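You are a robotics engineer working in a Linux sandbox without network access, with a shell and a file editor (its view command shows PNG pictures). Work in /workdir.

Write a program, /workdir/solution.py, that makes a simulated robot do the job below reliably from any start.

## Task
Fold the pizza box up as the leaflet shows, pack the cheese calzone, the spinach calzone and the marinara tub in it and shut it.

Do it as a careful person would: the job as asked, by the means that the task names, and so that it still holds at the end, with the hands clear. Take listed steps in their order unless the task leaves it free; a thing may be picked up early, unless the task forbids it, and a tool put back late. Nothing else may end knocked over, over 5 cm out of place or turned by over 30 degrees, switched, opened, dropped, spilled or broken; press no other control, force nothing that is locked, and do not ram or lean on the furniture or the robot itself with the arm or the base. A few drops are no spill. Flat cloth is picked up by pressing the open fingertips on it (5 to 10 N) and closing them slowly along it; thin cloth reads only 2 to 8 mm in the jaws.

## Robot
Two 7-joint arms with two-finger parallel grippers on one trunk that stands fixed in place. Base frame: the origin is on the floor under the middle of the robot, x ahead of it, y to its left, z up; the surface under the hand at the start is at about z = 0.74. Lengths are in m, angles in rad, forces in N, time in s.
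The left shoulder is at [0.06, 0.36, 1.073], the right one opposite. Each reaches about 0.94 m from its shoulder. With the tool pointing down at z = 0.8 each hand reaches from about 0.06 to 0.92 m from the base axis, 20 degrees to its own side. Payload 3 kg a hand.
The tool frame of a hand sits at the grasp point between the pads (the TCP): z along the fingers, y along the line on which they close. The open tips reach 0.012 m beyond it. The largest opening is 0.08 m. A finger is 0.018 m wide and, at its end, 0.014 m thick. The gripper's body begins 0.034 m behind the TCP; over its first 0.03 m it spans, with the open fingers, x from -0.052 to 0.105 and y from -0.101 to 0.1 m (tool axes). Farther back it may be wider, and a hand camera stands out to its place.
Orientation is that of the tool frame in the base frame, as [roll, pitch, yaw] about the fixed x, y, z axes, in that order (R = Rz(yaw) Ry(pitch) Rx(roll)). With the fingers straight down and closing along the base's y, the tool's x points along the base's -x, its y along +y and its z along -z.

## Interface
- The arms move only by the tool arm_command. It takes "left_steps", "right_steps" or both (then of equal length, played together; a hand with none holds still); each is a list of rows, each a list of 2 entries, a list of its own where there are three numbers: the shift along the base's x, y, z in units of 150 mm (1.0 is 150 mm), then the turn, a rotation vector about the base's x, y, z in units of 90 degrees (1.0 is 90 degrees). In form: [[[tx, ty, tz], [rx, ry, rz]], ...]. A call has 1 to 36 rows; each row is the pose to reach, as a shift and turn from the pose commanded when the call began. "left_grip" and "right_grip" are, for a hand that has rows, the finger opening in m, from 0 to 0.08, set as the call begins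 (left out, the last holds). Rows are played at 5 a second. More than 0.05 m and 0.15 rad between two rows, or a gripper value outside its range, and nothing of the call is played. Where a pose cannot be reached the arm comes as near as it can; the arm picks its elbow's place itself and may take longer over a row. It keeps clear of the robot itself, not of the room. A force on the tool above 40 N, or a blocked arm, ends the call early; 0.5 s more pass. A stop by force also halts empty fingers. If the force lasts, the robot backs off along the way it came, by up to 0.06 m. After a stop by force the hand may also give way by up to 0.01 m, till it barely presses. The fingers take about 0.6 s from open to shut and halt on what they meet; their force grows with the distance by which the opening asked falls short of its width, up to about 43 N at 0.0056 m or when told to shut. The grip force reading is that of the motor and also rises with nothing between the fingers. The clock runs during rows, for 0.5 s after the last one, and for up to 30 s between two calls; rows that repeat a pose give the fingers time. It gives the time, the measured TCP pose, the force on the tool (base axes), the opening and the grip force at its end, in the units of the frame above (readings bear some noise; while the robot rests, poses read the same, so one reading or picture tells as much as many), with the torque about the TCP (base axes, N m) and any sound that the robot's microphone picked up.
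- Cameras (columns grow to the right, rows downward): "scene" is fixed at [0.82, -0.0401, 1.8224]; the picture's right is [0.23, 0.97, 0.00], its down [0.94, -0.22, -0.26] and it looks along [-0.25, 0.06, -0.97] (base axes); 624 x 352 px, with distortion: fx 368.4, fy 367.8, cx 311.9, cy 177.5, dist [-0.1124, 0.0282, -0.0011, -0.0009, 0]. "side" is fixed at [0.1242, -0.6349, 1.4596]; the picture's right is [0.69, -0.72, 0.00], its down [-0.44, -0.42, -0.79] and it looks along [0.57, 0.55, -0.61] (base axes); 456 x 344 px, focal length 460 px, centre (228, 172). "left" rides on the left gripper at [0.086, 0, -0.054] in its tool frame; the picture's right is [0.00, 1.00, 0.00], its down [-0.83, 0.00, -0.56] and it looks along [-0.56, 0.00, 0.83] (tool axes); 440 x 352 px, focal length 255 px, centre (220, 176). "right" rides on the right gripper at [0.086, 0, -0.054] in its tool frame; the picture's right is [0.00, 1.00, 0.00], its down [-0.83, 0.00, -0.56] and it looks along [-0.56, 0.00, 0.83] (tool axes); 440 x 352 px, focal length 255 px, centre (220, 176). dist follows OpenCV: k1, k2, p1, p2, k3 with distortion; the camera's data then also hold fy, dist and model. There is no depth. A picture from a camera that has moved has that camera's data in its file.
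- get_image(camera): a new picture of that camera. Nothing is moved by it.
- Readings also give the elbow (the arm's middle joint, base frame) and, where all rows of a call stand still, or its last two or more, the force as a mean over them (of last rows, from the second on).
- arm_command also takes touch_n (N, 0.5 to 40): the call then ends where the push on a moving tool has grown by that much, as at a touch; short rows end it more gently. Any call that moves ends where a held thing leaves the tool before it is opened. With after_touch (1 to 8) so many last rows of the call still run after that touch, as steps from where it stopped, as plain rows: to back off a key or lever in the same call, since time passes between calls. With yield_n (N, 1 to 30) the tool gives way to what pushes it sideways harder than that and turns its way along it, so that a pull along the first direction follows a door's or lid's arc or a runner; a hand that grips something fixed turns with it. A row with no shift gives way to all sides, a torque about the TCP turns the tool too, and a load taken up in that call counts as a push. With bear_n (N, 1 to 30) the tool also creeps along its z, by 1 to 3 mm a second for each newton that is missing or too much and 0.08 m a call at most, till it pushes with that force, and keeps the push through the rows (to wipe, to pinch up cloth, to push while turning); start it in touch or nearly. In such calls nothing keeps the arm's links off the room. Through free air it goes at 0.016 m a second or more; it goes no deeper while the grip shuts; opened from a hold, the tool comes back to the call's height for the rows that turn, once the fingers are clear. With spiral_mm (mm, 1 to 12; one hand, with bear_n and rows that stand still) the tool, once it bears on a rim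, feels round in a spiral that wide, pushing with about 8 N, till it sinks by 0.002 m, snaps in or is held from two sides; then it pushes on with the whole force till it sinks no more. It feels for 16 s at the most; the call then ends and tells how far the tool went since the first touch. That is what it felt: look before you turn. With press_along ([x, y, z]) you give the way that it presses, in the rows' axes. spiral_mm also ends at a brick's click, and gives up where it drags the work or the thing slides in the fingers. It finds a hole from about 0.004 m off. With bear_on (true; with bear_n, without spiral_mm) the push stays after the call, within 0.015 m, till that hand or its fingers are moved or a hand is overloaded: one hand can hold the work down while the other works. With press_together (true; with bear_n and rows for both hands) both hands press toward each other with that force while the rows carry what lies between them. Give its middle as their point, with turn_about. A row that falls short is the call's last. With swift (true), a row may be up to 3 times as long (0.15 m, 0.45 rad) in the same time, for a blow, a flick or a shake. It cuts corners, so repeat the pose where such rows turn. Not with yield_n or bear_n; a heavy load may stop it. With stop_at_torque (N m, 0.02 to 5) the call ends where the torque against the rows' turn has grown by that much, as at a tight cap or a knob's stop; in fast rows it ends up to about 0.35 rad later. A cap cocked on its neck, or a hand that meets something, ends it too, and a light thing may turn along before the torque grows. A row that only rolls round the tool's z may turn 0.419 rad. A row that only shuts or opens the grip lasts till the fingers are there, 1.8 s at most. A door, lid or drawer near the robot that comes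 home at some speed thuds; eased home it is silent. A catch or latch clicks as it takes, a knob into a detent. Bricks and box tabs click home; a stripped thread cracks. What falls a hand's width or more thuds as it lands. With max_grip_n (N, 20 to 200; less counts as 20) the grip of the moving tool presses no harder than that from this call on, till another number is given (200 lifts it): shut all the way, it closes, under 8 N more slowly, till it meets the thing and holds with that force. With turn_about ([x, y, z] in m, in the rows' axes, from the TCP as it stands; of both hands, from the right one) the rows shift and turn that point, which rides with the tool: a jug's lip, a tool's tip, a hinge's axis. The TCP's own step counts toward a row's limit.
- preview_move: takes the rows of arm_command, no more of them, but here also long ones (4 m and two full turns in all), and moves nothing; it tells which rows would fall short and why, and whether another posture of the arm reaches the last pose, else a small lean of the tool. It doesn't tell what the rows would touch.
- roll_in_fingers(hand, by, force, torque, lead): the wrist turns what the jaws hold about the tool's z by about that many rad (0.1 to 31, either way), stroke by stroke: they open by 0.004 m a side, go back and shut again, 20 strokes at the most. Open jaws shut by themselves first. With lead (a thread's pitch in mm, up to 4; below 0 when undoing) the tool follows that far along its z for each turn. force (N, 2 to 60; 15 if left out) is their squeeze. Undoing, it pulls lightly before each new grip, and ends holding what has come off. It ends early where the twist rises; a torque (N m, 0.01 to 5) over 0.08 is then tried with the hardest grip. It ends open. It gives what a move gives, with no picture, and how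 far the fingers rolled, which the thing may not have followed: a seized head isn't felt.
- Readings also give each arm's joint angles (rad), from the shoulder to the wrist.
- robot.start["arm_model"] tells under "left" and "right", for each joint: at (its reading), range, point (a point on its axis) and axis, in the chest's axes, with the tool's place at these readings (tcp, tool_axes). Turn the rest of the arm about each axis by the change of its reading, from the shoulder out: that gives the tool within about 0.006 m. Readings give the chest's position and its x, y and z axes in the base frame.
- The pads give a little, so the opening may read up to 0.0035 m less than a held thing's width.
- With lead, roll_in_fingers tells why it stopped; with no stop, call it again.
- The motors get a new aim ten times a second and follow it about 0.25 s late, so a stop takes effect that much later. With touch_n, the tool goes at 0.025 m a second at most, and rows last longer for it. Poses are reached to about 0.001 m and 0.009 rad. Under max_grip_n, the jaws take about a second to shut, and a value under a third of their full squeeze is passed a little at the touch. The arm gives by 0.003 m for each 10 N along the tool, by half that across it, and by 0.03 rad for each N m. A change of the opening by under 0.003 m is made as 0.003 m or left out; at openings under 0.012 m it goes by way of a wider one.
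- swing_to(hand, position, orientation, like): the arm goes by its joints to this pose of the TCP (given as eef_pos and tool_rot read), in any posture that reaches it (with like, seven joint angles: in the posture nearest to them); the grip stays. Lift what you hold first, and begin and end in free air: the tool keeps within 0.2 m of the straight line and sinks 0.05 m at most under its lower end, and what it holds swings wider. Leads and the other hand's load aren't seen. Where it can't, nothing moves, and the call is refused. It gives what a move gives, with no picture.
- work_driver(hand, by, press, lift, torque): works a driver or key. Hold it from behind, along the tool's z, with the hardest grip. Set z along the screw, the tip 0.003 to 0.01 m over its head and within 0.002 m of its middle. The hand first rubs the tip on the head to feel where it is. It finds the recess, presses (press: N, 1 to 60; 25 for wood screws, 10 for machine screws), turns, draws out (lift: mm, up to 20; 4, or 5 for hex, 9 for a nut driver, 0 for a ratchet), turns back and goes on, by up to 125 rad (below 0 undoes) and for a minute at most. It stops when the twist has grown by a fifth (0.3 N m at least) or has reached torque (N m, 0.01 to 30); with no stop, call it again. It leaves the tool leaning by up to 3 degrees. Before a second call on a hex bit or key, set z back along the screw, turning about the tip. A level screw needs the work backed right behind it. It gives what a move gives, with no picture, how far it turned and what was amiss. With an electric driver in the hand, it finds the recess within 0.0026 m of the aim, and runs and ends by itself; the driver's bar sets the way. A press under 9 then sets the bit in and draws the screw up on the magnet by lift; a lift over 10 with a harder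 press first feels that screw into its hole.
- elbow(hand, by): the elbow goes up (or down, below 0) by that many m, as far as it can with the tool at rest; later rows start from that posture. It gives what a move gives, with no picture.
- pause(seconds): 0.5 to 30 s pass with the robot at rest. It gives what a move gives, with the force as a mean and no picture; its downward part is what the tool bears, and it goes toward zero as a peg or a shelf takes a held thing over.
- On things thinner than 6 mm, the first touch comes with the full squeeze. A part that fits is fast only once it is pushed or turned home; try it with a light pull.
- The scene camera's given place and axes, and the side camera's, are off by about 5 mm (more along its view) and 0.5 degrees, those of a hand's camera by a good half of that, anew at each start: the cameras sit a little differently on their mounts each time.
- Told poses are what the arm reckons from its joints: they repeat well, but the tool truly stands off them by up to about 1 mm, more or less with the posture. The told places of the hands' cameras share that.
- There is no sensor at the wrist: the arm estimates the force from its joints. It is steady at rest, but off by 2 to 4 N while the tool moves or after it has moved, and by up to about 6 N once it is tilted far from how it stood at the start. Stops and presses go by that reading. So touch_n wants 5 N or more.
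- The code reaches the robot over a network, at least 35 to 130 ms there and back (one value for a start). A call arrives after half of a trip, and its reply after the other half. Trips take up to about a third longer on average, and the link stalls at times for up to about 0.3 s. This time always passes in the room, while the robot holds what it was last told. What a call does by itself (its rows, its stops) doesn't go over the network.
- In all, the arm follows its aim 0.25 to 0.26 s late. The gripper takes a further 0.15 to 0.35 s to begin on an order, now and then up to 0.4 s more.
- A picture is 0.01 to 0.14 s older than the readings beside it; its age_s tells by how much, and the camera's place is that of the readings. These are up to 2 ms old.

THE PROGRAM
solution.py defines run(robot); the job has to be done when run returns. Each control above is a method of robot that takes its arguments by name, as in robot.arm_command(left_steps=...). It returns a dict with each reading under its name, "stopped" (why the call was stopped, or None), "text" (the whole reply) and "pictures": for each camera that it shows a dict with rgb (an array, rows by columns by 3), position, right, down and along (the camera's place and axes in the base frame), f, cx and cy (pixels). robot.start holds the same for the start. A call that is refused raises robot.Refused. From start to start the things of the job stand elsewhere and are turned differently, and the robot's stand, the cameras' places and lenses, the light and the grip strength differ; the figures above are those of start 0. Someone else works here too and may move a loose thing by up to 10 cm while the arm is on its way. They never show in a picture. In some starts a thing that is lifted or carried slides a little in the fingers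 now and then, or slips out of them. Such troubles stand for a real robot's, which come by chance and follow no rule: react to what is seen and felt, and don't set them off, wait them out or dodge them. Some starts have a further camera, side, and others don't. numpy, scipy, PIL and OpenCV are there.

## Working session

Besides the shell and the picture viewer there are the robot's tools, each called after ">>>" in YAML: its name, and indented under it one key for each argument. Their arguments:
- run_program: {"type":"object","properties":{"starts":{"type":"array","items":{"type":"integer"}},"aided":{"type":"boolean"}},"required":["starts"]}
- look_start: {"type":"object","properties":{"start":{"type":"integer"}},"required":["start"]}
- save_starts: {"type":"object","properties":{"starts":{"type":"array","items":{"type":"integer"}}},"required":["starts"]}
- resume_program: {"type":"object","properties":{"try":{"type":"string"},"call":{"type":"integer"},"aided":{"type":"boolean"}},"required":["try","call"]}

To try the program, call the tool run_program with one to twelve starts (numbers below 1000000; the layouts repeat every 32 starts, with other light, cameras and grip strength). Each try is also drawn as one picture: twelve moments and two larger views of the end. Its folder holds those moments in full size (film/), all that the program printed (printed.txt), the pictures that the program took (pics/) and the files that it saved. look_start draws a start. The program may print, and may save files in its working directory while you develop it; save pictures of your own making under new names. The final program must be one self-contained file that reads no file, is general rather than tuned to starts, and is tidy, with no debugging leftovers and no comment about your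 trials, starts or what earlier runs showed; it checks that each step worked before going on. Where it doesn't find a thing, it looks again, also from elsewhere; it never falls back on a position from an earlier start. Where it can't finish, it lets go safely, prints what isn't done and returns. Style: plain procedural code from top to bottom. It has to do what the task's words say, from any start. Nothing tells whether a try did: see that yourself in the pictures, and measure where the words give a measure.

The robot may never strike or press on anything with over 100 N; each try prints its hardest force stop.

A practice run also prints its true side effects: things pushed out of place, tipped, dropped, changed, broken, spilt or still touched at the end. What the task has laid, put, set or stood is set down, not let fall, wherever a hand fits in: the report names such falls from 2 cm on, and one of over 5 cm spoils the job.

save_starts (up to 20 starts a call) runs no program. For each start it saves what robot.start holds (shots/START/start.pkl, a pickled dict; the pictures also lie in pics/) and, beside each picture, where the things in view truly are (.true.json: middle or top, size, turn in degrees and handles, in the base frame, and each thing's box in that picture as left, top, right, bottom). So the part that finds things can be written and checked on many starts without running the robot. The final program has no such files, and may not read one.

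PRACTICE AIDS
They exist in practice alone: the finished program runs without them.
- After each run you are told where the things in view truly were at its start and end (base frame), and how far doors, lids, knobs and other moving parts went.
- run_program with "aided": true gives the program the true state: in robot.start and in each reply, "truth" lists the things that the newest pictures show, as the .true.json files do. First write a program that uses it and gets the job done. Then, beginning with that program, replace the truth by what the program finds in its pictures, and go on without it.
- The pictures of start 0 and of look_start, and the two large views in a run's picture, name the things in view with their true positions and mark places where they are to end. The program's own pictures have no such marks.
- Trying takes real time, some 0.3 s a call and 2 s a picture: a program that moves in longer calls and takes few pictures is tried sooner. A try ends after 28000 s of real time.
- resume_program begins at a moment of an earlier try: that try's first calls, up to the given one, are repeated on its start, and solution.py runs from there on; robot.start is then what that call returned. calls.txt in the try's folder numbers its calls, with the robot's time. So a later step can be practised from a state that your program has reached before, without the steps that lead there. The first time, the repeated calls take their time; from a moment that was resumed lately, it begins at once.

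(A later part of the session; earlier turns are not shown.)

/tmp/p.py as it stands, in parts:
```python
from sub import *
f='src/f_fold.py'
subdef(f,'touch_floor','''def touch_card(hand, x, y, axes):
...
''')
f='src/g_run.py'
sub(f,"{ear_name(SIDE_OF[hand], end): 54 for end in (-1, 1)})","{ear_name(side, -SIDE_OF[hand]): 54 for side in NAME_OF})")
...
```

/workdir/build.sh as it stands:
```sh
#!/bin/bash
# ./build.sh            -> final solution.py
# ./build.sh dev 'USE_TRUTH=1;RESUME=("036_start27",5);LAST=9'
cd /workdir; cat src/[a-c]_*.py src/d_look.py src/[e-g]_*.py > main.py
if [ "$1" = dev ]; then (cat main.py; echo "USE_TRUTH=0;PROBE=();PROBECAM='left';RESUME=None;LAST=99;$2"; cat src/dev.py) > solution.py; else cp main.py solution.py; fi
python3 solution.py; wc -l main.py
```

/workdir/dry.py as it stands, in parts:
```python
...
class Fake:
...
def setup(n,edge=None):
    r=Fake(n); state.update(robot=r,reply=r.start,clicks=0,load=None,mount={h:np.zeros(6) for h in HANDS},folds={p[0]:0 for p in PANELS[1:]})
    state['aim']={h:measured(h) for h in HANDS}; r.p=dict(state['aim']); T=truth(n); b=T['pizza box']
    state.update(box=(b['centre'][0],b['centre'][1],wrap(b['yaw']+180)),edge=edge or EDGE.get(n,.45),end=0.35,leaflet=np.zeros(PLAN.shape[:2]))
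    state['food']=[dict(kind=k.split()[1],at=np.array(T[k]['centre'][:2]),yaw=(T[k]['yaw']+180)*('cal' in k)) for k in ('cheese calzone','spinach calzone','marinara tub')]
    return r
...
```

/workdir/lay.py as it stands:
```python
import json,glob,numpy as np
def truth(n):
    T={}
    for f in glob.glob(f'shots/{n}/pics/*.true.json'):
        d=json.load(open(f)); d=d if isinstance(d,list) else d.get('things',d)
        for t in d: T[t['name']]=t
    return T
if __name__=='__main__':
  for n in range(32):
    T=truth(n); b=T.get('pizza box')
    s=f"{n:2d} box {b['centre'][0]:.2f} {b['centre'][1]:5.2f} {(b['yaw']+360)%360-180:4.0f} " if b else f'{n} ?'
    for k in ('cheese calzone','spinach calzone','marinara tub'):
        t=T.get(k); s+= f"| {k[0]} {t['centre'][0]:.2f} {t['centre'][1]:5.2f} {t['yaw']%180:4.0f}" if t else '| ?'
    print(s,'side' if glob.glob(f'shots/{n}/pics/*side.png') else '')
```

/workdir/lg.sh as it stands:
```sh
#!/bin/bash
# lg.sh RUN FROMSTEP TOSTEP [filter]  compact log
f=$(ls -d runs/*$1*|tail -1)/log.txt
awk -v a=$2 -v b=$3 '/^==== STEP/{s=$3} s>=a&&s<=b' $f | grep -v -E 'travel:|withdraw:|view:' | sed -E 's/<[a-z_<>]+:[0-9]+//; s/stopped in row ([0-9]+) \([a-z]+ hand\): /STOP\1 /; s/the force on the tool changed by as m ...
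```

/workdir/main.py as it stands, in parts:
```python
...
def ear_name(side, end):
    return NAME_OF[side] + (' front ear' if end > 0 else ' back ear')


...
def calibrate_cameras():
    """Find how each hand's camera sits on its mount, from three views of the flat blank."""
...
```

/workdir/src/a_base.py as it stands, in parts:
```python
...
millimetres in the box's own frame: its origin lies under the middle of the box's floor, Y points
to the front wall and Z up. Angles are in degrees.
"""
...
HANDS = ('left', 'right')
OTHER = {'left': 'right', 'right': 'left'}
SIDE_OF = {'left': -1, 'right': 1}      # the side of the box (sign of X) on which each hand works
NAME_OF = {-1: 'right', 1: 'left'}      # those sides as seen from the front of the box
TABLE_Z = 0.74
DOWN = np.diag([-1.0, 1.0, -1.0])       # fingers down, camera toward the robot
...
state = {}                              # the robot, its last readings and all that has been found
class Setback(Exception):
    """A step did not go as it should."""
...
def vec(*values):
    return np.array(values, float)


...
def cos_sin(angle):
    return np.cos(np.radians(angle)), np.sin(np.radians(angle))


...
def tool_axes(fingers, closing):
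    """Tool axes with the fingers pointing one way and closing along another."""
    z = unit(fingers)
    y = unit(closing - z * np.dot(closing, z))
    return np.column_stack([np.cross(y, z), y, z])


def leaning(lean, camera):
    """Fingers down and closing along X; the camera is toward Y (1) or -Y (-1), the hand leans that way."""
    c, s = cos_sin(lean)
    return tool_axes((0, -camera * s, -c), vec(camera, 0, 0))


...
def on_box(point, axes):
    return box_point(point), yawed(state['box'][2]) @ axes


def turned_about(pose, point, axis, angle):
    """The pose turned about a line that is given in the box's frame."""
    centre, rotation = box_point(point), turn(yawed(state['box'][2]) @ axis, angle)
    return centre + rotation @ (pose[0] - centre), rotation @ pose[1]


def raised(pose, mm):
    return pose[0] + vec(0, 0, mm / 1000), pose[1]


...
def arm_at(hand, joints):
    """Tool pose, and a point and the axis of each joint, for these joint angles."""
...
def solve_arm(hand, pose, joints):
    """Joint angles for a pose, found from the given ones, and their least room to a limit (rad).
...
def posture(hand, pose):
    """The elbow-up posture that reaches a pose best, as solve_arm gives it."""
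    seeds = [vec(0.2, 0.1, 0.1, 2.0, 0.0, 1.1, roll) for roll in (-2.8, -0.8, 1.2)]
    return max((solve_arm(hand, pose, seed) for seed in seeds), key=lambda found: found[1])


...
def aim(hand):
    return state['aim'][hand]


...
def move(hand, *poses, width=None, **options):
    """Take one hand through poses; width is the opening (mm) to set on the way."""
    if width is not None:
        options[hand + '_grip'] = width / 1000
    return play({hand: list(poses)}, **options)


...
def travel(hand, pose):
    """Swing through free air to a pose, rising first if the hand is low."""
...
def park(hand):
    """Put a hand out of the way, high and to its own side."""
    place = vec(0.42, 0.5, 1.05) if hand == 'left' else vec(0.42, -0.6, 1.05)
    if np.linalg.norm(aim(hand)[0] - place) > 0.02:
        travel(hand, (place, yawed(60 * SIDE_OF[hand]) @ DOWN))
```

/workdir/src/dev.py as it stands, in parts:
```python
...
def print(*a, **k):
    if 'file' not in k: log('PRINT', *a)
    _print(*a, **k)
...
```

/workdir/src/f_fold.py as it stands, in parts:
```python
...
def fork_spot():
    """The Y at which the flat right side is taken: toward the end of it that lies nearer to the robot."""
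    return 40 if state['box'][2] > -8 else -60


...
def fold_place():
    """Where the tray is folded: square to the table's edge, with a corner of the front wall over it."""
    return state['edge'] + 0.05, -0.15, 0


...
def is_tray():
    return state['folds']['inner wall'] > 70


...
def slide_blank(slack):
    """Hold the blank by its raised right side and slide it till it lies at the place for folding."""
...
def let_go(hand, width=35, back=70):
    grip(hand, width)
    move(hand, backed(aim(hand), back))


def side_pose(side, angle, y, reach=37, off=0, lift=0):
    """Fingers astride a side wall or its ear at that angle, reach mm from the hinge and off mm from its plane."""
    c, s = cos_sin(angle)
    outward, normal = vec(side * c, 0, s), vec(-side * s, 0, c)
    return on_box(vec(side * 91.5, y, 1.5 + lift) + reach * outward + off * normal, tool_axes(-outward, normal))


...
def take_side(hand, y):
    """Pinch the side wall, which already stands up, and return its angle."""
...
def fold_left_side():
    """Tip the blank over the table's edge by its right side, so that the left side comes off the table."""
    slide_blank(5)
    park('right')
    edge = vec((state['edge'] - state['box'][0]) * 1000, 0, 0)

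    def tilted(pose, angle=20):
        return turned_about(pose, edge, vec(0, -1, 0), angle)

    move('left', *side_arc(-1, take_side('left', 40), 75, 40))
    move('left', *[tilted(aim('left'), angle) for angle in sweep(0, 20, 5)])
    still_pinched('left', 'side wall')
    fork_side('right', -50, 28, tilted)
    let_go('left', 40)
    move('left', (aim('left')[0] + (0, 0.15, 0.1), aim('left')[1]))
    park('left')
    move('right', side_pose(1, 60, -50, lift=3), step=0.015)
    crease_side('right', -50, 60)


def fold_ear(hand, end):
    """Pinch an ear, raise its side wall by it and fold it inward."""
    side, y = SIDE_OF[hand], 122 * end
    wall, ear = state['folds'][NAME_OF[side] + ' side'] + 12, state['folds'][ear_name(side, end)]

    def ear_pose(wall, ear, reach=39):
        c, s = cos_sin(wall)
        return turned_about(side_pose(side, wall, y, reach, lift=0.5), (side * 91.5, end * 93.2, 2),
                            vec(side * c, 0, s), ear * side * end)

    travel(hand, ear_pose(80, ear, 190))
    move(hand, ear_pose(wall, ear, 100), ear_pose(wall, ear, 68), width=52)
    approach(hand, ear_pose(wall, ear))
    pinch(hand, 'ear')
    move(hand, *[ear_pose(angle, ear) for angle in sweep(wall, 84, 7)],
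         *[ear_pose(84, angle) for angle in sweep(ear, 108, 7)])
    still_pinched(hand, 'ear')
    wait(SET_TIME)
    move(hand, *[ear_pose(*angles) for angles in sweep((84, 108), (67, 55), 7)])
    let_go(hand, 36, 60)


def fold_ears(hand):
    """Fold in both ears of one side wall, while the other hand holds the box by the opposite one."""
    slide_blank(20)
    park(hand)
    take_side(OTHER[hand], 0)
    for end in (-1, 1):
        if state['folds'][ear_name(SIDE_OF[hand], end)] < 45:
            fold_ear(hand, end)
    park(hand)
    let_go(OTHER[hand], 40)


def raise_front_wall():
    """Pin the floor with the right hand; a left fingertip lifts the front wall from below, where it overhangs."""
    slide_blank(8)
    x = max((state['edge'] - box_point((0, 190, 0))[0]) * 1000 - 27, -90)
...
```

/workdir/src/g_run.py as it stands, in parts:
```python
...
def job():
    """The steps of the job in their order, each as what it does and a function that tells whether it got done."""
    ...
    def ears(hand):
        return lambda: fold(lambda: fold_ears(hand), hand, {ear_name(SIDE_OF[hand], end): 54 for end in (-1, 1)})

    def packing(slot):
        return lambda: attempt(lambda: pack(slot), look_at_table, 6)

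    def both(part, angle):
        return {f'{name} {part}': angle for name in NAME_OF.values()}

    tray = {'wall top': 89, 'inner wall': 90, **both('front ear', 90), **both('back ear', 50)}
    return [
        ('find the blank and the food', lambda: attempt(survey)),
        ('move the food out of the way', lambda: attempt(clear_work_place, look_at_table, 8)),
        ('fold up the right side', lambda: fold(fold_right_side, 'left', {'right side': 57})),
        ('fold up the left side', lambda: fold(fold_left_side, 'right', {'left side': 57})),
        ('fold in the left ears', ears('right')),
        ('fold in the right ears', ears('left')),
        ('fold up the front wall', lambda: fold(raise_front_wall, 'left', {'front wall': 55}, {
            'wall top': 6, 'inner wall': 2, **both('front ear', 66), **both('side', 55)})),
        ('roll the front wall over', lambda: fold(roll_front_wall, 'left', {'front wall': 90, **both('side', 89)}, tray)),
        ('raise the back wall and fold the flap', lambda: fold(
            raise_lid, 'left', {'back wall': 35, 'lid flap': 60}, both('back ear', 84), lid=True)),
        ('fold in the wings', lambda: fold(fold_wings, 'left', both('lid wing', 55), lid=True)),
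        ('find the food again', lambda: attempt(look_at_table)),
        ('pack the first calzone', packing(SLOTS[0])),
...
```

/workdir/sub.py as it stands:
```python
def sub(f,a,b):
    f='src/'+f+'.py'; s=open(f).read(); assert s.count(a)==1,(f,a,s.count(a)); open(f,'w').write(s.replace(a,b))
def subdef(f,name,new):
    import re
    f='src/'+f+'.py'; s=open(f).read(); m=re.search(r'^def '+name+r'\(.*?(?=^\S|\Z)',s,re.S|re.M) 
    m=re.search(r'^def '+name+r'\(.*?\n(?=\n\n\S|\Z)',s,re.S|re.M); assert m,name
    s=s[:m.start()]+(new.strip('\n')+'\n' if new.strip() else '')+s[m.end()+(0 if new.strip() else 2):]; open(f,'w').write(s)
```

```bash
cd /workdir && sed -i "s#f='src/f_fold.py'#f='f_fold'#; s#f='src/g_run.py'#f='g_run'#" /tmp/p.py && PYTHONPATH=. python3 /tmp/p.py && ./build.sh && cat dry.py
```

```text
1551 main.py
import sys,pickle,time
exec(open('main.py').read())
from lay import truth
np.set_printoptions(precision=2,suppress=True,linewidth=160)
import inspect
class Fake:
    class Refused(Exception): pass
    def __init__(s,n):
        s.start=pickle.load(open(f'shots/{n}/start.pkl','rb')); s.q={h:np.array(s.start[h+'_joint angles']) for h in HANDS}; s.w={h:.08 for h in HANDS}; s.calls=0; s.warn={}
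    def rep(s,stop=None):
        s.calls+=1; r=dict(stopped=stop,text='')
        for h in HANDS:
            p,R=s.p[h]; r[h+'_eef_pos']=p; r[h+'_tool_rot']=Rotation.from_matrix(R).as_euler('xyz'); r[h+'_opening']=s.w[h]; r[h+'_finger_force']=6
        return r
    def chk(s,h,room):
        w=[f.function+':'+str(f.lineno) for f in inspect.stack(0)[2:9] if f.function not in('play','move','grip','<listcomp>','travel','view','approach')][0]
        if room<0.15: s.warn[w,h]=min(s.warn.get((w,h),9),round(room,3))
        d=np.linalg.norm(backed(s.p['left'],207)[0]-backed(s.p['right'],207)[0])
        if d<0.19: s.warn[w,'wrists']=min(s.warn.get((w,'wrists'),9),round(d,3))
    def arm_command(s,**k):
        base=dict(s.p)
        for h in HANDS:
            if h+'_grip' in k: assert 0<=k[h+'_grip']<=0.08; s.w[h]=k[h+'_grip']
        for i in range(len(k.get('left_steps') or k['right_steps'])):
            for h in HANDS:
                if h+'_steps' in k:
                    t,r=k[h+'_steps'][i]; new=(base[h][0]+np.array(t)*.15,Rotation.from_rotvec(np.array(r)*np.pi/2).as_matrix()@base[h][1])
                    assert np.linalg.norm(new[0]-s.p[h][0])<0.05 and np.linalg.norm(rotation_between(new[1],s.p[h][1]))<0.15
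                    s.p[h]=new; s.q[h],room=solve_arm(h,new,s.q[h]); s.chk(h,room)
        return s.rep('touch' if k.get('touch_n')==6 else None)
    def swing_to(s,hand,position,orientation,like):
        s.p[hand]=np.array(position),Rotation.from_euler('xyz',orientation).as_matrix(); s.q[hand],room=solve_arm(hand,s.p[hand],np.array(like)); s.chk(hand,room); return s.rep()
    def pause(s,seconds): return s.rep()
EDGE={n:0.5 for n in (3,5,10,11,12,14,15,19,20,21,22)}
def setup(n,edge=None):
    r=Fake(n); state.update(robot=r,reply=r.start,clicks=0,load=None,mount={h:np.zeros(6) for h in HANDS},folds={p[0]:0 for p in PANELS[1:]})
    state['aim']={h:measured(h) for h in HANDS}; r.p=dict(state['aim']); T=truth(n); b=T['pizza box']
    state.update(box=(b['centre'][0],b['centre'][1],wrap(b['yaw']+180)),edge=edge or EDGE.get(n,.45),end=0.35,leaflet=np.zeros(PLAN.shape[:2]))
    state['food']=[dict(kind=k.split()[1],at=np.array(T[k]['centre'][:2]),yaw=(T[k]['yaw']+180)*('cal' in k)) for k in ('cheese calzone','spinach calzone','marinara tub')]
    return r
def snap(h): return None
def find_food(p): return [dict(i) for i in state['food']]
def gather_food(p): return len(p)>1
def fit_box(p,m,a,b): x,y,w=state['box']; return dict(x=x*1000,y=y*1000,yaw=w,**state['folds']),1
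def fit_outline(p,g,s): return g,1
def still_pinched(*a): pass
if __name__=='__main__':
  for n,e in ((27,.45),(21,.5)):
    r=setup(n,e); t=time.time()
    for v in FOOD_VIEWS: table_view(*v)
    calibrate_cameras()
    for what,step in job()[1:]:
        ok=step()
        if r.warn or not ok: print(n,what,ok,r.warn); r.warn={}
    print(n,r.calls,time.time()-t)
```

```bash
cd /workdir && cat > dry3.py <<'EOF'
exec(open('dry.py').read().split("if __name__")[0])
def segd(a,b,c,d):
    t=np.linspace(0,1,12)[:,None]; P=a+t*(b-a); Q=c+t*(d-c); return np.linalg.norm(P[:,None]-Q[None],axis=2).min()
_chk=Fake.chk
def chk(s,h,room):
    _chk(s,h,room)
    w=[f.function+':'+str(f.lineno) for f in inspect.stack(0)[2:9] if f.function not in('play','move','grip','<listcomp>','travel','view','approach','call')][0]
    A={k:arm_at(k,s.q[k])[1] for k in HANDS}
    d=min(segd(A['left'][i],A['left'][j],A['right'][k],A['right'][l]) for i,j in((3,5),(5,6)) for k,l in((3,5),(5,6),(1,3)))
    if d<0.22: s.warn[w,'links']=min(s.warn.get((w,'links'),9),round(float(d),3))
Fake.chk=chk
import sys
for n,e in ((27,.45),(21,.5)):
    r=setup(n,e); calibrate_cameras()
    for i,(what,step) in list(enumerate(job()))[2:]:
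        if i in (10,11,12,13): continue
        state['clicks']=5
        try: ok=step()
        except Exception as x: ok=repr(x)
        if r.warn or ok is not True: print(n,i,what,ok,r.warn); r.warn={}
        if i==7: state['folds'].update({'front wall':90,'left side':89,'right side':89,'wall top':86,'inner wall':93})
EOF
python3 dry3.py 2>&1 | cut -c1-400
```

```text
27 4 fold in the back ears True {('swing_to:32', 'right'): np.float64(0.002), ('arm_command:29', 'right'): np.float64(-0.009)}
Setback: the tabs have not clicked home
Setback: the tabs have not clicked home
Setback: the tabs have not clicked home
27 7 roll the front wall over False {('stand_sides_upright:1243', 'links'): 0.196, ('stand_sides_upright:1244', 'links'): 0.176, ('stand_sides_upright:1245', 'links'): 0.176, ('stand_sides_upright:1246', 'links'): 0.16, ('stand_sides_upright:1247', 'links'): 0.159, ('roll_front_wall:1267', 'links'): 0.188, ('roll_front_wall:1270', 'links'): 0.209, ('roll:1262', 'links'): 0.201}
27 8 raise the back wall and fold the flap True {('arm_command:29', 'wrists'): np.float64(0.182)}
27 9 fold in the wings True {('fold_wings:1376', 'links'): 0.216}
27 14 tuck the wings into the box True {('swing_to:32', 'right'): np.float64(0.145)}
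27 15 tuck the flap in and shut the lid True {('tuck_flap:1431', 'links'): 0.188, ('tuck_flap:1432', 'links'): 0.187, ('tuck_flap:1434', 'links'): 0.188, ('tuck_flap:1435', 'links'): 0.19, ('tuck_flap:1436', 'links'): 0.19, ('tuck_flap:1438', 'links'): 0.22, ('tuck_flap:1440', 'links'): 0.199, ('tuck_flap:1441', 'links'): 0.193, ('tuck_flap:1442', 'links'): 0.191, ('tuck_flap:1444', 'links'): 0.20
21 4 fold in the back ears True {('swing_to:32', 'right'): np.float64(0.143), ('arm_command:29', 'right'): np.float64(0.098)}
Setback: the tabs have not clicked home
Setback: the tabs have not clicked home
Setback: the tabs have not clicked home
21 7 roll the front wall over False {('stand_sides_upright:1243', 'links'): 0.199, ('stand_sides_upright:1244', 'links'): 0.18, ('stand_sides_upright:1245', 'links'): 0.18, ('stand_sides_upright:1246', 'links'): 0.169, ('stand_sides_upright:1247', 'links'): 0.169, ('roll_front_wall:1267', 'links'): 0.198, ('roll_front_wall:1270', 'links'): 0.213, ('roll:1262', 'links'): 0.203}
21 8 raise the back wall and fold the flap True {('arm_command:29', 'wrists'): np.float64(0.182)}
21 9 fold in the wings True {('fold_wings:1376', 'links'): 0.215}
21 14 tuck the wings into the box True {('swing_to:32', 'right'): np.float64(0.144)}
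21 15 tuck the flap in and shut the lid True {('tuck_flap:1431', 'links'): 0.189, ('tuck_flap:1432', 'links'): 0.188, ('tuck_flap:1434', 'links'): 0.188, ('tuck_flap:1435', 'links'): 0.19, ('tuck_flap:1436', 'links'): 0.19, ('tuck_flap:1440', 'links'): 0.199, ('tuck_flap:1441', 'links'): 0.193, ('tuck_flap:1442', 'links'): 0.191, ('tuck_flap:1444', 'links'): 0.203, ('tuck_flap:1446', 'links'): 0.1
```

```bash
cd /workdir && cat > /tmp/t.py <<'EOF'
exec(open('dry.py').read().split("if __name__")[0])
r=setup(27,.45); state['box']=fold_place()
print(np.array(r.start['arm_model']['right']['range']).T)
for hand,side,end in (('right',-1,-1),('left',1,1),('right',1,-1),('left',-1,1)):
  for flip in (hand,OTHER[hand]):
    def ear_pose(wall, ear, reach=39):
        c, s = cos_sin(wall)
        return turned_about(side_pose(side, wall, 122 * end, reach, lift=0.5, hand=flip), (side * 91.5, end * 93.2, 2), vec(side * c, 0, s), ear * side * end)
    P=[ear_pose(80,0,190),ear_pose(69,0,100),ear_pose(69,0),ear_pose(84,0)]+[ear_pose(84,a) for a in (27,54,81,108)]+[ear_pose(67,55),ear_pose(67,55,100)]
    q,room=posture(hand,P[0]); print(hand,side,end,flip)
    for i,p in enumerate(P):
        q,room=solve_arm(hand,p,q)
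        if i in (0,2,5,7,8,9): print('   ',i,q,round(room,3))
EOF
python3 /tmp/t.py
```

```text
[[-2.86 -1.73 -2.86  0.1  -2.86 -0.58 -3.65]
 [ 2.86  1.73  2.86  3.04  2.86  3.12  2.08]]
right -1 -1 right
    0 [ 0.38 -0.5  -0.15  3.03 -0.27  0.44 -1.09] 0.002
    2 [-1.93 -0.63  2.19  2.93 -0.59 -0.58 -0.56] -0.025
    5 [-2.74 -0.25  2.86  2.82 -0.06 -0.03 -2.18] -0.08
    7 [-2.56 -0.27  2.86  2.77  0.27  0.   -3.3 ] -0.062
    8 [-1.88 -0.64  2.15  2.89 -0.62 -0.58 -1.46] -0.015
    9 [-1.41 -0.34  1.65  3.04 -0.62 -0.39 -1.59] 0.002
right -1 -1 left
    0 [-0.55 -0.82  1.1   2.96  1.05  0.75  1.17] 0.08
    2 [-1.27 -0.83  2.07  2.75  2.21  0.49  0.4 ] 0.289
    5 [-1.37 -0.85  1.98  2.65  1.61  0.69 -0.14] 0.391
    7 [-1.33 -0.88  1.98  2.61  1.59  0.7  -1.  ] 0.422
    8 [-1.24 -0.89  2.04  2.71  2.18  0.51 -0.49] 0.324
    9 [-0.98 -0.67  1.79  2.84  1.97  0.35 -0.39] 0.195
left 1 1 left
    0 [ 0.53  0.65  0.06  1.46  0.06  1.17 -1.02] 1.076
    2 [ 0.5   0.95  0.09  1.34  0.13  1.17 -1.07] 0.777
    5 [ 0.78  0.76 -0.14  1.71  0.23  0.77 -0.13] 0.965
    7 [ 0.95  0.82 -0.31  1.64  0.4   0.83  0.75] 0.908
    8 [ 0.65  0.92 -0.08  1.37  0.3   1.21 -0.17] 0.807
    9 [ 0.63  0.9  -0.08  1.26  0.28  1.35 -0.16] 0.831
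left 1 1 right
    0 [ 1.23  0.9  -0.93  1.42  0.78  1.37  1.77] 0.312
    2 [ 1.08  1.14 -0.76  1.29  0.89  1.39  1.74] 0.342
    5 [ 1.55  1.32 -1.19  1.63  1.32  1.29  2.08] -0.137
    7 [ 1.55  1.34 -1.19  1.58  1.33  1.31  2.08] -0.432
    8 [ 1.29  1.36 -1.17  1.3   1.28  1.65  2.08] -0.161
    9 [ 1.23  1.34 -1.24  1.19  1.27  1.76  2.08] -0.171
right 1 -1 right
    0 [ 0.2   0.33 -0.06  1.98  0.05  1.01 -1.46] 1.059
    2 [ 0.19  0.66 -0.04  1.88  0.1   0.97 -1.49] 1.07
    5 [ 0.44  0.5  -0.23  2.22  0.26  0.55 -0.62] 0.819
    7 [ 0.66  0.54 -0.39  2.2   0.43  0.58  0.25] 0.834
    8 [ 0.39  0.63 -0.23  1.93  0.24  1.01 -0.6 ] 1.098
    9 [ 0.38  0.58 -0.24  1.84  0.21  1.15 -0.59] 1.153
right 1 -1 left
    0 [ 1.09  0.6  -1.05  1.95  0.59  1.14  1.33] 0.749
    2 [ 0.88  0.9  -0.81  1.84  0.74  1.16  1.25] 0.823
    5 [ 1.24  0.92 -1.03  2.14  1.1   0.93  2.  ] 0.074
    7 [ 1.45  1.25 -1.25  2.11  1.38  1.23  2.08] -0.244
    8 [ 1.17  1.19 -1.17  1.85  1.07  1.45  2.06] 0.017
    9 [ 1.14  1.14 -1.23  1.77  1.    1.54  2.08] -0.004
left -1 1 left
    0 [ 0.46  0.05  0.45  2.45 -0.3   0.55 -0.42] 0.584
    2 [ 0.64  0.48  0.16  2.31 -1.32  0.34  0.47] 0.727
    5 [ 0.2   0.61  0.57  2.2  -0.9   0.49 -1.02] 0.838
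    7 [ 0.11  0.72  0.71  2.11 -1.01  0.61 -1.89] 0.93
    8 [ 0.42  0.52  0.39  2.25 -1.4   0.46 -0.48] 0.788
    9 [ 0.39  0.34  0.48  2.36 -1.21  0.48 -0.61] 0.675
left -1 1 right
    0 [-0.16  0.1   1.05  2.45 -0.41  0.58 -3.48] 0.166
    2 [ 0.23  0.56  0.58  2.3  -1.49  0.53 -2.62] 0.741
    5 [-0.31  1.07  1.13  2.15 -1.45  0.97 -3.65] -0.087
    7 [-0.26  1.11  1.14  2.08 -1.45  1.01 -3.65] -0.371
    8 [ 0.08  0.65  0.75  2.24 -1.56  0.66 -3.6 ] 0.048
    9 [-0.05  0.51  0.94  2.34 -1.4   0.68 -3.65] -0.008
```

```bash
cd /workdir && cat > /tmp/p.py <<'EOF'
from sub import *
f='f_fold'
subdef(f,'side_pose','''def side_pose(side, angle, y, reach=37, off=0, lift=0):
    """Fingers astride a side wall or its ear at that angle, reach mm from the hinge and off mm from its plane."""
    c, s = cos_sin(angle)
    outward, normal = vec(side * c, 0, s), vec(-side * s, 0, c)
    return on_box(vec(side * 91.5, y, 1.5 + lift) + reach * outward + off * normal, tool_axes(-outward, normal))
''')
subdef(f,'touch_card','''def touch_card(x, y, axes):
    """Set the open fingertips of the right hand on card that lies flat on the table."""
    park('left')
    travel('right', on_box((x, y, 200), axes))
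    move('right', on_box((x, y, 90), axes), on_box((x, y, 30), axes), width=70)
    if not move('right', on_box((x, y, 6), axes), touch_n=6) or aim('right')[0][2] > TABLE_Z + 0.022:
        raise Setback('the flat card was not felt')
''')
sub(f,"touch_card('right', 0, -45, DOWN)","touch_card(0, -45, DOWN)")
sub(f,"touch_card('right', 0, -45, lean","touch_card(0, -45, lean")
sub(f,'''def fold_ear(hand, side, end):
    """Pinch an ear, raise its side wall by it and fold it inward."""
''','''def fold_ear(hand, end):
    """Pinch an ear, raise its side wall by it and fold it inward."""
    side = SIDE_OF[hand]
''')
sub(f,"lift=0.5, hand=hand)","lift=0.5)")
subdef(f,'fold_ears','''def fold_ears(hand):
    """Fold in both ears of one side wall, while the other hand keeps the box from turning."""
    slide_blank(20)
    if hand == 'right':
        park('right')
        take_side('left', 0)
    else:
        touch_card(20, -290, leaning(25, -1))
        move('right', raised(aim('right'), -6))
    for end in (-1, 1):
        if state['folds'][ear_name(SIDE_OF[hand], end)] < 45:
            fold_ear(hand, end)
    park(hand)
    let_go(OTHER[hand], 40 if hand == 'right' else 70)
''')
f='g_run'
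sub(f,"{ear_name(side, -SIDE_OF[hand]): 54 for side in NAME_OF})","{ear_name(SIDE_OF[hand], end): 54 for end in (-1, 1)})")
sub(f,"'fold in the back ears'","'fold in the left ears'")
sub(f,"'fold in the front ears'","'fold in the right ears'")
EOF
PYTHONPATH=. python3 /tmp/p.py && ./build.sh && sed -i 's/if i in (10,11,12,13): continue/if i in (10,11,12,13) or i>int(sys.argv[1]): continue/' dry3.py && python3 dry3.py 6 | cut -c1-500
```

```text
1551 main.py
27 4 fold in the left ears True {('fold_ear:1187', 'links'): 0.179, ('fold_ear:1184', 'links'): 0.219, ('fold_ear:1185', 'links'): 0.206, ('pinch:233', 'links'): 0.206, ('fold_ear:1191', 'links'): 0.215}
27 5 fold in the right ears True {('fold_ear:1183', 'links'): 0.196, ('fold_ear:1184', 'links'): 0.205, ('fold_ear:1187', 'links'): 0.216}
21 4 fold in the left ears True {('fold_ear:1184', 'links'): 0.2, ('fold_ear:1185', 'links'): 0.188, ('pinch:233', 'links'): 0.188, ('fold_ear:1187', 'links'): 0.172, ('fold_ear:1191', 'links'): 0.21, ('let_go:1090', 'links'): 0.219}
21 5 fold in the right ears True {('fold_ear:1183', 'links'): 0.188, ('fold_ear:1184', 'links'): 0.198, ('fold_ear:1187', 'links'): 0.217}
```

```bash
cd /workdir && ./build.sh dev 'RESUME=["041_start27",5]' && ls runs | tail -3 && sed -n 238,243p runs/041_start27/calls.txt | cut -c1-150
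```

```text
1551 main.py
040_start21
041_start1
041_start27
238 514.9 s swing_to
239 516.0 s pause
240 516.0 s get_image
241 518.4 s pause
242 520.2 s swing_to
243 521.6 s arm_command
```

>>> resume_program:
  try: "041_start27"
  call: 241
  aided: true

```text
start 27: the program ran to its end; ended at 909 s after 156 calls; force stops 2, the hardest at 46 N; side effects: none; picture: runs/042_start27/film.png
truly, at the start (base frame, m): pizza box middle [0.569, -0.17, 0.741], turned -179.0 degrees; cheese calzone middle [0.502, 0.194, 0.753], turned 73.0 degrees; pizza box inside top [0.569, -0.172, 0.743], turned -179.0 degrees; spinach calzone middle [0.688, 0.154, 0.753], turned 103.0 degrees; marinara tub middle [0.771, 0.033, 0.754], turned 139.0 degrees; pizza box right side middle [0.451, -0.172, 0.741], turned to -0.0 degrees (shut 90.0, open 0.0); pizza box right back ear middle [0.452, -0.294, 0.741], turned to 0.0 degrees (shut 90.0, open 0.0); pizza box back wall middle [0.571, -0.293, 0.741], turned to -0.0 degrees (shut 90.0, open 0.0); pizza box right front ear middle [0.45, -0.049, 0.741], turned to -0.0 degrees (shut 90.0, open 0.0); pizza box front wall middle [0.568, -0.047, 0.741], turned to -0.0 degrees (shut 90.0, open 0.0); pizza box left side middle [0.687, -0.169, 0.741], turned to 0.0 degrees (shut 90.0, open 0.0); pizza box left back ear middle [0.689, -0.291, 0.741], turned to 0.0 degrees (shut 90.0, open 0.0); pizza box lid middle [0.572, -0.411, 0.741], turned to 0.0 degrees (shut 90.0, open 0.0); pizza box right lid wing middle [0.464, -0.416, 0.741], turned to 0.0 degrees (shut 90.0, open 0.0); pizza box wall top middle [0.567, -0.017, 0.741], turned to -0.0 degrees (shut 90.0, open 0.0); pizza box inner wall middle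 [0.567, 0.012, 0.741], turned to -0.0 degrees (shut 90.0, open 0.0)
truly, at the end (base frame, m): pizza box middle [0.507, -0.148, 0.741], turned 177.0 degrees; cheese calzone middle [0.516, 0.287, 0.753], turned 73.0 degrees; pizza box inside top [0.507, -0.15, 0.743], turned 177.0 degrees; spinach calzone middle [0.695, 0.285, 0.753], turned 103.0 degrees; marinara tub middle [0.8, 0.285, 0.754], turned 139.0 degrees; pizza box lid flap middle [0.487, -0.502, 0.742], turned to 0.1 degrees (shut 90.0, open 0.0); pizza box right lid wing middle [0.386, -0.386, 0.741], turned to -0.0 degrees (shut 90.0, open 0.0); pizza box lid middle [0.494, -0.389, 0.741], turned to -0.0 degrees (shut 90.0, open 0.0); pizza box left lid wing middle [0.601, -0.398, 0.742], turned to 0.8 degrees (shut 90.0, open 0.0); pizza box right back ear middle [0.42, -0.255, 0.775], turned to 51.0 degrees (shut 90.0, open 0.0)
truly, parts that move: pizza box right side turns from 90 (shut) to 0 (open) degrees: -0 at the start, -0 to 104 on the way, 67 at the end; pizza box right back ear turns from 90 (shut) to 0 (open) degrees: 0 at the start, -0.5 to 107.3 on the way, 51 at the end; pizza box back wall turns from 90 (shut) to 0 (open) degrees: -0 at the start, -0.5 to 4.4 on the way, -0 at the end; pizza box right front ear turns from 90 (shut) to 0 (open) degrees: -0 at the start, -0 to 111.7 on the way, 78.7 at the end; pizza box front wall turns from 90 (shut) to 0 (open) degrees: -0 at the start, -0 to 102.6 on the way, 54.1 at the end; pizza box left side turns from 90 (shut) to 0 (open) degrees: 0 at the start, 0 to 103.1 on the way, 67.7 at the end; pizza box left back ear turns from 90 (shut) to 0 (open) degrees: 0 at the start, -0.5 to 108 on the way, 63.5 at the end; pizza box lid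 turns from 90 (shut) to 0 (open) degrees: 0 at the start, -0.3 to 0.4 on the way, -0 at the end
Setback: the tabs have not clicked home
Setback: stopped in row 4 (left hand): the force on the tool passed its limit at 44 N (the readings are from after the stop); the commanded pose is now the measured one
Setback: stopped in row 4 (left hand): the force on the tool passed its limit at 46 N (the readings are from after the stop); the commanded pose is now the measured one
Not done: roll the front wall over
```

```bash
cd /workdir && W=200 ./lg.sh 042_start27 5 7 | head -120
```

```text
==== STEP 5 call 242 t=519.5 cpu=0: fold in the right ears 
[244] touch_card:1021 R(19.5 -290.1 30.7) F(-1.1 -0.8 -0.4) op69.7/0
[245] touch_card:1022 R(19.4 -290.2 17.8) F(-0.6 -0.8 -0.1) op69.7/0 STOP1 touch
[246] fold_ears:1203 R(19.4 -290.1 17.4) F(-5.1 1.4 15.2) op69.7/0.1
[248] fold_ear:1184 L(-115.6 -122.1 65.5) F(0.4 0.7 1.2) op51.7/0.1 R(19.5 -290.1 17.4) F(-4.3 1.3 14.8) op69.7/0
[249] approach:1083 L(-104.3 -121.8 38.3) F(0.9 1.1 0.2) op51.7/0 R(19.5 -290.1 17.4) F(-4.7 1.2 15.1) op69.7/0.1
[250] pinch:233 L(-105.2 -122.1 38.7) F(0.1 1.9 0.6) op2.7/32 R(19.7 -290.2 17.4) F(-4.3 1.4 15.1) op69.7/0
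[251] fold_ear:1187 L(-66.3 -83.4 44.5) F(2.9 2.9 4.3) op2.7/32.4 R(20.2 -290.6 17.3) F(-4.5 0.9 15.6) op69.7/0.1
[254] fold_ear:1191 L(-83.7 -110.5 48.4) F(3 -1.9 2.5) op2.7/31.4 R(20.6 -290.8 17.3) F(-3.3 0.6 15) op69.7/0
[255] let_go:1090 L(-83.4 -109.6 47.4) F(1.7 1.3 1.1) op35.7/0.1 R(20.6 -290.8 17.3) F(-3.6 0.5 15.4) op69.7/0.1
[256] let_go:1091 L(-107.2 -109.5 102.9) F(1 1.7 3) op35.7/0 R(20.7 -290.8 17.3) F(-3.3 0 15.1) op69.7/0.1
[259] fold_ear:1184 L(-117 121.4 65.2) F(-0.1 -0.3 -0.1) op51.7/0 R(20.7 -290.8 17.3) F(-3.2 0.6 15.1) op69.7/0
[260] approach:1083 L(-106 121 38.6) F(-0.4 1.7 1.9) op51.7/0 R(20.5 -290.8 17.4) F(-3.5 0.5 15.9) op69.7/0
[261] pinch:233 L(-106.1 122.1 38.8) F(-1.8 3.2 1.9) op2.7/31.7 R(20.6 -290.9 17.4) F(-2.9 0.2 15) op69.7/0.2
[262] fold_ear:1187 L(-68.3 84.3 43.8) F(0.2 3.3 0) op2.7/31.4 R(20.8 -291.4 17.3) F(-1.8 -0.6 14.5) op69.7/0.1
[265] fold_ear:1191 L(-84.8 109 47.4) F(1.5 3.1 -0.1) op2.7/31.4 R(21.1 -291.8 17.3) F(-1 -1.6 14.1) op69.7/0.4
[266] let_go:1090 L(-85 109.1 47.5) F(1.8 2.1 0.1) op35.7/0.1 R(21.1 -291.8 17.3) F(-1 -1.3 14.3) op69.7/0
[267] let_go:1091 L(-108.5 109.4 102.5) F(2.4 0.1 2.8) op35.7/0 R(21.1 -291.8 17.3) F(-1.3 -1.5 14.7) op69.7/0.7
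[270] let_go:1090 R(21.1 -291.8 17.3) F(-0.8 -1 14.3) op69.7/0.1
[271] let_go:1091 R(19 -319.2 75.1) F(0 -0.9 -2.6) op69.7/0
FIT [1, 2] share 0.84 at (503.3 -156.8 -0.4) err (-0.6 0 0.6) {'right back ear': (58, 54.3), 'right front ear': (58, 55.7)} TRUE {'right side': 61, 'left side': 60.2}
==== STEP 6 call 281 t=656.5 cpu=2: fold up the front wall 
[284] touch_card:1021 R(0.1 -43.7 30.1) F(-1.3 -1.3 -1.1) op69.7/0
[285] touch_card:1022 R(0.3 -42.9 16.9) F(-1.7 -1.1 0.7) op69.7/0.2 STOP1 touch
[286] raise_front_wall:1223 R(0.4 -42.9 16.4) F(-5.7 1 22.2) op69.9/0.6
[288] raise_front_wall:1225 L(-78.4 236.3 -6.7) F(2.2 -0.4 0.5) op0/25.3 R(0.6 -42.9 16.4) F(-5.5 1.5 22.3) op69.9/0.4
[289] approach:1083 L(-79.1 214.7 -6.8) F(1.6 7.7 0.5) op0/25 R(0.8 -43.3 16.4) F(-4.6 0.1 21.6) op69.9/1.2
[290] raise_front_wall:1227 L(-78.1 104.6 45.8) F(1.7 7.1 3.5) op0/25 R(2 -45.3 16.5) F(-3.1 -3.2 21.3) op69.9/0.3
[293] raise_front_wall:1229 L(-78.5 227.1 142.2) F(1.6 -2.1 1.3) op0/25.1 R(2.2 -45.5 16.5) F(-2.6 -4.2 20.5) op69.9/0.6
[294] raise_front_wall:1230 R(-0.4 -43.6 107.2) F(-0.7 -0.6 -2.2) op69.7/0
FIT [3, 4] share 0.87 at (505.1 -160 -0.4) err (0.1 -0.2 0.6) {'front wall': (57, 58.2)} TRUE {}
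==== STEP 7 call 305 t=732.4 cpu=4: roll the front wall over 
[309] take_side:1124 L(-130.9 43.9 56.7) F(0.6 2.3 1.8) op39.9/0.1
[310] approach:1083 L(-113.1 44 31.6) F(0.1 -0.3 2.2) op39.9/0
[311] pinch:233 L(-113.6 43.3 31.8) F(1 -0.4 3.6) op2.7/31.7
[312] stand_sides_upright:1242 L(-92.6 43 39.1) F(1.6 -1 4.3) op2.7/32
[313] stand_sides_upright:1243 R(23.8 -107.8 39.3) F(-0.9 -0.9 0.2) op0/22.7
[314] stand_sides_upright:1244 L(-92.5 43.4 39) F(1.6 0.2 5.9) op2.7/31.8 R(-9.1 -109.4 19.5) F(0.5 -3.5 12.8) op0/21.8
[315] stand_sides_upright:1245 L(-92.6 43.4 39.1) F(1.2 -0.3 1.6) op24.8/0 R(-9.2 -110.3 18.9) F(0.3 -5.2 12.5) op0/22.2
[316] stand_sides_upright:1246 L(-97.3 44.7 130.7) F(1.4 0.8 -0.3) op24.8/0.1 R(-9.5 -110.4 18.8) F(0.3 -5.2 11.3) op0/21.7
[317] stand_sides_upright:1247 R(-9.1 -112.3 17.7) F(-1.4 -7.1 19.1) op0/22.6
[318] roll_front_wall:1267 L(-1.7 212.6 73.3) F(0.5 -0.2 -0.6) op39.7/0.1 R(-9.3 -112 17.6) F(-2 -6.5 18.7) op0/22
[319] roll_front_wall:1269 L(-0.5 88.3 66.6) F(-0.8 9.8 5.8) op40.3/1.9 R(-8.9 -109.8 18.3) F(-1.2 -2.8 20.1) op0/22.6
[320] roll_front_wall:1270 L(1 80.8 38.7) F(2.2 11.2 11.8) op41.6/6.3 R(-9.1 -110.3 17.8) F(-1.6 -4.9 20) op0/21.8
[321] roll:1262 L(0.6 83.8 35.1) F(2.8 0.5 1.3) op33.8/2.9 R(-9.1 -110.5 18.2) F(-0.6 -2 1.9) op0/22.3 STOP2 the held thing left the tool
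[322] roll:1262 L(1.4 87.4 31.8) F(-0.1 1.4 12) op27.3/6.9 R(-9.3 -110.5 17.9) F(-0.1 -5.6 21.6) op0/22
[323] roll:1262 L(1.3 89.1 32.3) F(0 7.5 14.9) op22.9/26.7 R(-9.3 -110.6 17.9) F(-0.1 -6.3 21.3) op0/22.7
[324] roll:1262 L(2.2 94.4 32.9) F(0.8 15.6 14.6) op9/32.2 R(-9.5 -111.4 18.2) F(-0.6 -7.8 21.5) op0/22.3
[325] roll_front_wall:1280 L(2.3 94.1 32.9) F(0.9 15 15.1) op9/31.8 R(-10 -111 18.4) F(0.5 -7.6 10.9) op0/21.5
[326] press_tabs:1054 L(2 90.9 31.4) F(3.3 6.9 10) op15.5/8.8 R(-10 -111 18.4) F(0.2 -7 12) op0/21.6
[327] press_tabs:1055 L(1.9 91.4 30.7) F(1 0.5 14) op15.3/8.2 R(-10 -111 18.4) F(0.3 -6.6 12.1) op0/22.3
[328] press_tabs:1056 L(2.7 91.5 23.5) F(-0.6 5.8 30.7) op15.5/8.5 R(-10.2 -110.8 18.3) F(0.1 -6.7 11.4) op0/22
[329] lift_off:244 L(0.3 93.7 33.1) F(2.6 1.3 0.3) op14.7/6 R(-11.2 -110.2 17.3) F(-2.6 -5.4 11.3) op0/22.6
[330] roll_front_wall:1282 R(-10.4 -200.1 179.2) F(-0.9 0.1 -1.8) op0/22.4
[332] let_go:1090 L(0.5 93.3 34) F(2.3 -0.4 3.3) op35.7/0.6
[333] let_go:1091 L(0.7 93 103.4) F(2.8 -1.5 -1.1) op32.5/0
PRINT Setback: the tabs have not clicked home
FIT [5, 6] share 0.72 at (504.4 -150.2 -0.7) err (-0.6 -0.4 0.3) {'front wall': (74, 55.7), 'right side': (69, 67.8), 'left side': (67, 67.4)} TRUE {'right front ear': 78.1, 'right back ear': 52.4, 'l
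[348] take_side:1124 L(-116.2 45.1 64.4) F(1.5 -0.8 1.3) op39.7/0
[349] approach:1083 L(-104.7 45.4 35.8) F(1 1.5 2.7) op39.7/0.1
[350] pinch:233 L(-104.6 45.4 35.7) F(1.2 1.4 2.8) op2.7/32.3
[351] stand_sides_upright:1242 L(-91.9 45.2 38.8) F(0.9 0.8 2.2) op2.7/32.3
[352] stand_sides_upright:1243 R(23.7 -107.2 39.6) F(-1.6 -1.8 -0.1) op0/22.7
[353] stand_sides_upright:1244 R(-9.8 -109.5 19.3) F(2.1 -3.3 12.3) op0/22.9
[354] stand_sides_upright:1245 L(-91.4 45.1 38.2) F(1.6 0.7 1.2) op24.6/0.1 R(-9.7 -110.3 19) F(1 -4.5 12.1) op0/22.4
[355] stand_sides_upright:1246 L(-96.3 45.4 131.4) F(0.4 0.5 1.5) op24.6/0.1 R(-10.1 -110.4 18.9) F(0.6 -4.7 10.7) op0/22.2
[356] stand_sides_upright:1247 R(-9.3 -111.5 18) F(-2 -7.7 19.9) op0/22
[357] roll_front_wall:1267 L(0.4 213.2 74.3) F(2.1 0.7 0.8) op39.7/0.1 R(-9.7 -111.2 17.7) F(-1.7 -6.4 19.7) op0/22.3
[358] roll_front_wall:1269 L(-0.1 86 77.1) F(-4.6 2.2 25.8) op38.4/0 R(-10.6 -109.7 17.9) F(-1.6 -1.7 19.2) op0/22
[359] roll_front_wall:1270 L(1.9 80.9 76.6) F(2.7 0.3 6.9) op39.5/0 R(-9.7 -110.9 19) F(-1.4 -3.5 5.8) op0/22.2 STOP4 the force on the tool passed its limit at 44 N 
PRINT Setback: STOP4 the force on the tool passed its limit at 44 N 
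FIT [7, 8] share 0.69 at (505.8 -149.5 -1.9) err (-0.1 0.3 0.1) {'front wall': (73, 54.2), 'right side': (68, 67.5), 'left side': (67, 67)} TRUE {'right front ear': 77.6, 'right back ear': 51.5, 'left
[378] take_side:1124 L(-116.7 46.7 64.9) F(2.2 1.4 2) op39.7/0
[379] approach:1083 L(-104 46.8 35.6) F(1.8 1.2 2.5) op39.7/0.1
[380] pinch:233 L(-104 46.7 35.8) F(1.8 1.4 2.5) op2.7/31.8
[381] stand_sides_upright:1242 L(-90.5 46.1 38.8) F(0.7 1.1 2.5) op2.7/32.4
[382] stand_sides_upright:1243 R(22.9 -108.1 38.7) F(0.2 -0.5 -0.8) op0/22.3
[383] stand_sides_upright:1244 R(-10.1 -110 18.7) F(2.5 -2.6 12.7) op0/22.8
[384] stand_sides_upright:1245 L(-90.6 46.4 39.3) F(2.8 0.1 2.5) op24.6/0.1 R(-10.5 -110.6 18.2) F(1.6 -4.9 11) op0/21.4
[385] stand_sides_upright:1246 L(-94.9 46.5 131.6) F(0.4 0 3) op24.6/0 R(-10.7 -110.6 18.1) F(1.1 -4.7 10.8) op0/22.5
[386] stand_sides_upright:1247 R(-10.2 -111.8 17.4) F(-1.9 -6.3 19.9) op0/22.2
[387] roll_front_wall:1267 L(1.2 214.3 74.7) F(1.3 -0.1 2.9) op39.7/0.1 R(-10.3 -111.6 17.4) F(-1.9 -6 20.3) op0/22.4
[388] roll_front_wall:1269 L(0.5 88.6 77.1) F(-6.3 6 28.9) op38.6/0.1 R(-10.7 -110.2 17.8) F(-0.2 -4.5 19.1) op0/22.5
[389] roll_front_wall:1270 L(2.4 84 76.6) F(1.6 0.1 8.6) op39.7/0.1 STOP4 the force on the tool passed its limit at 46 N 
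PRINT Setback: STOP4 the force on the tool passed its limit at 46 N 
PRINT Not done: roll the front wall over
```

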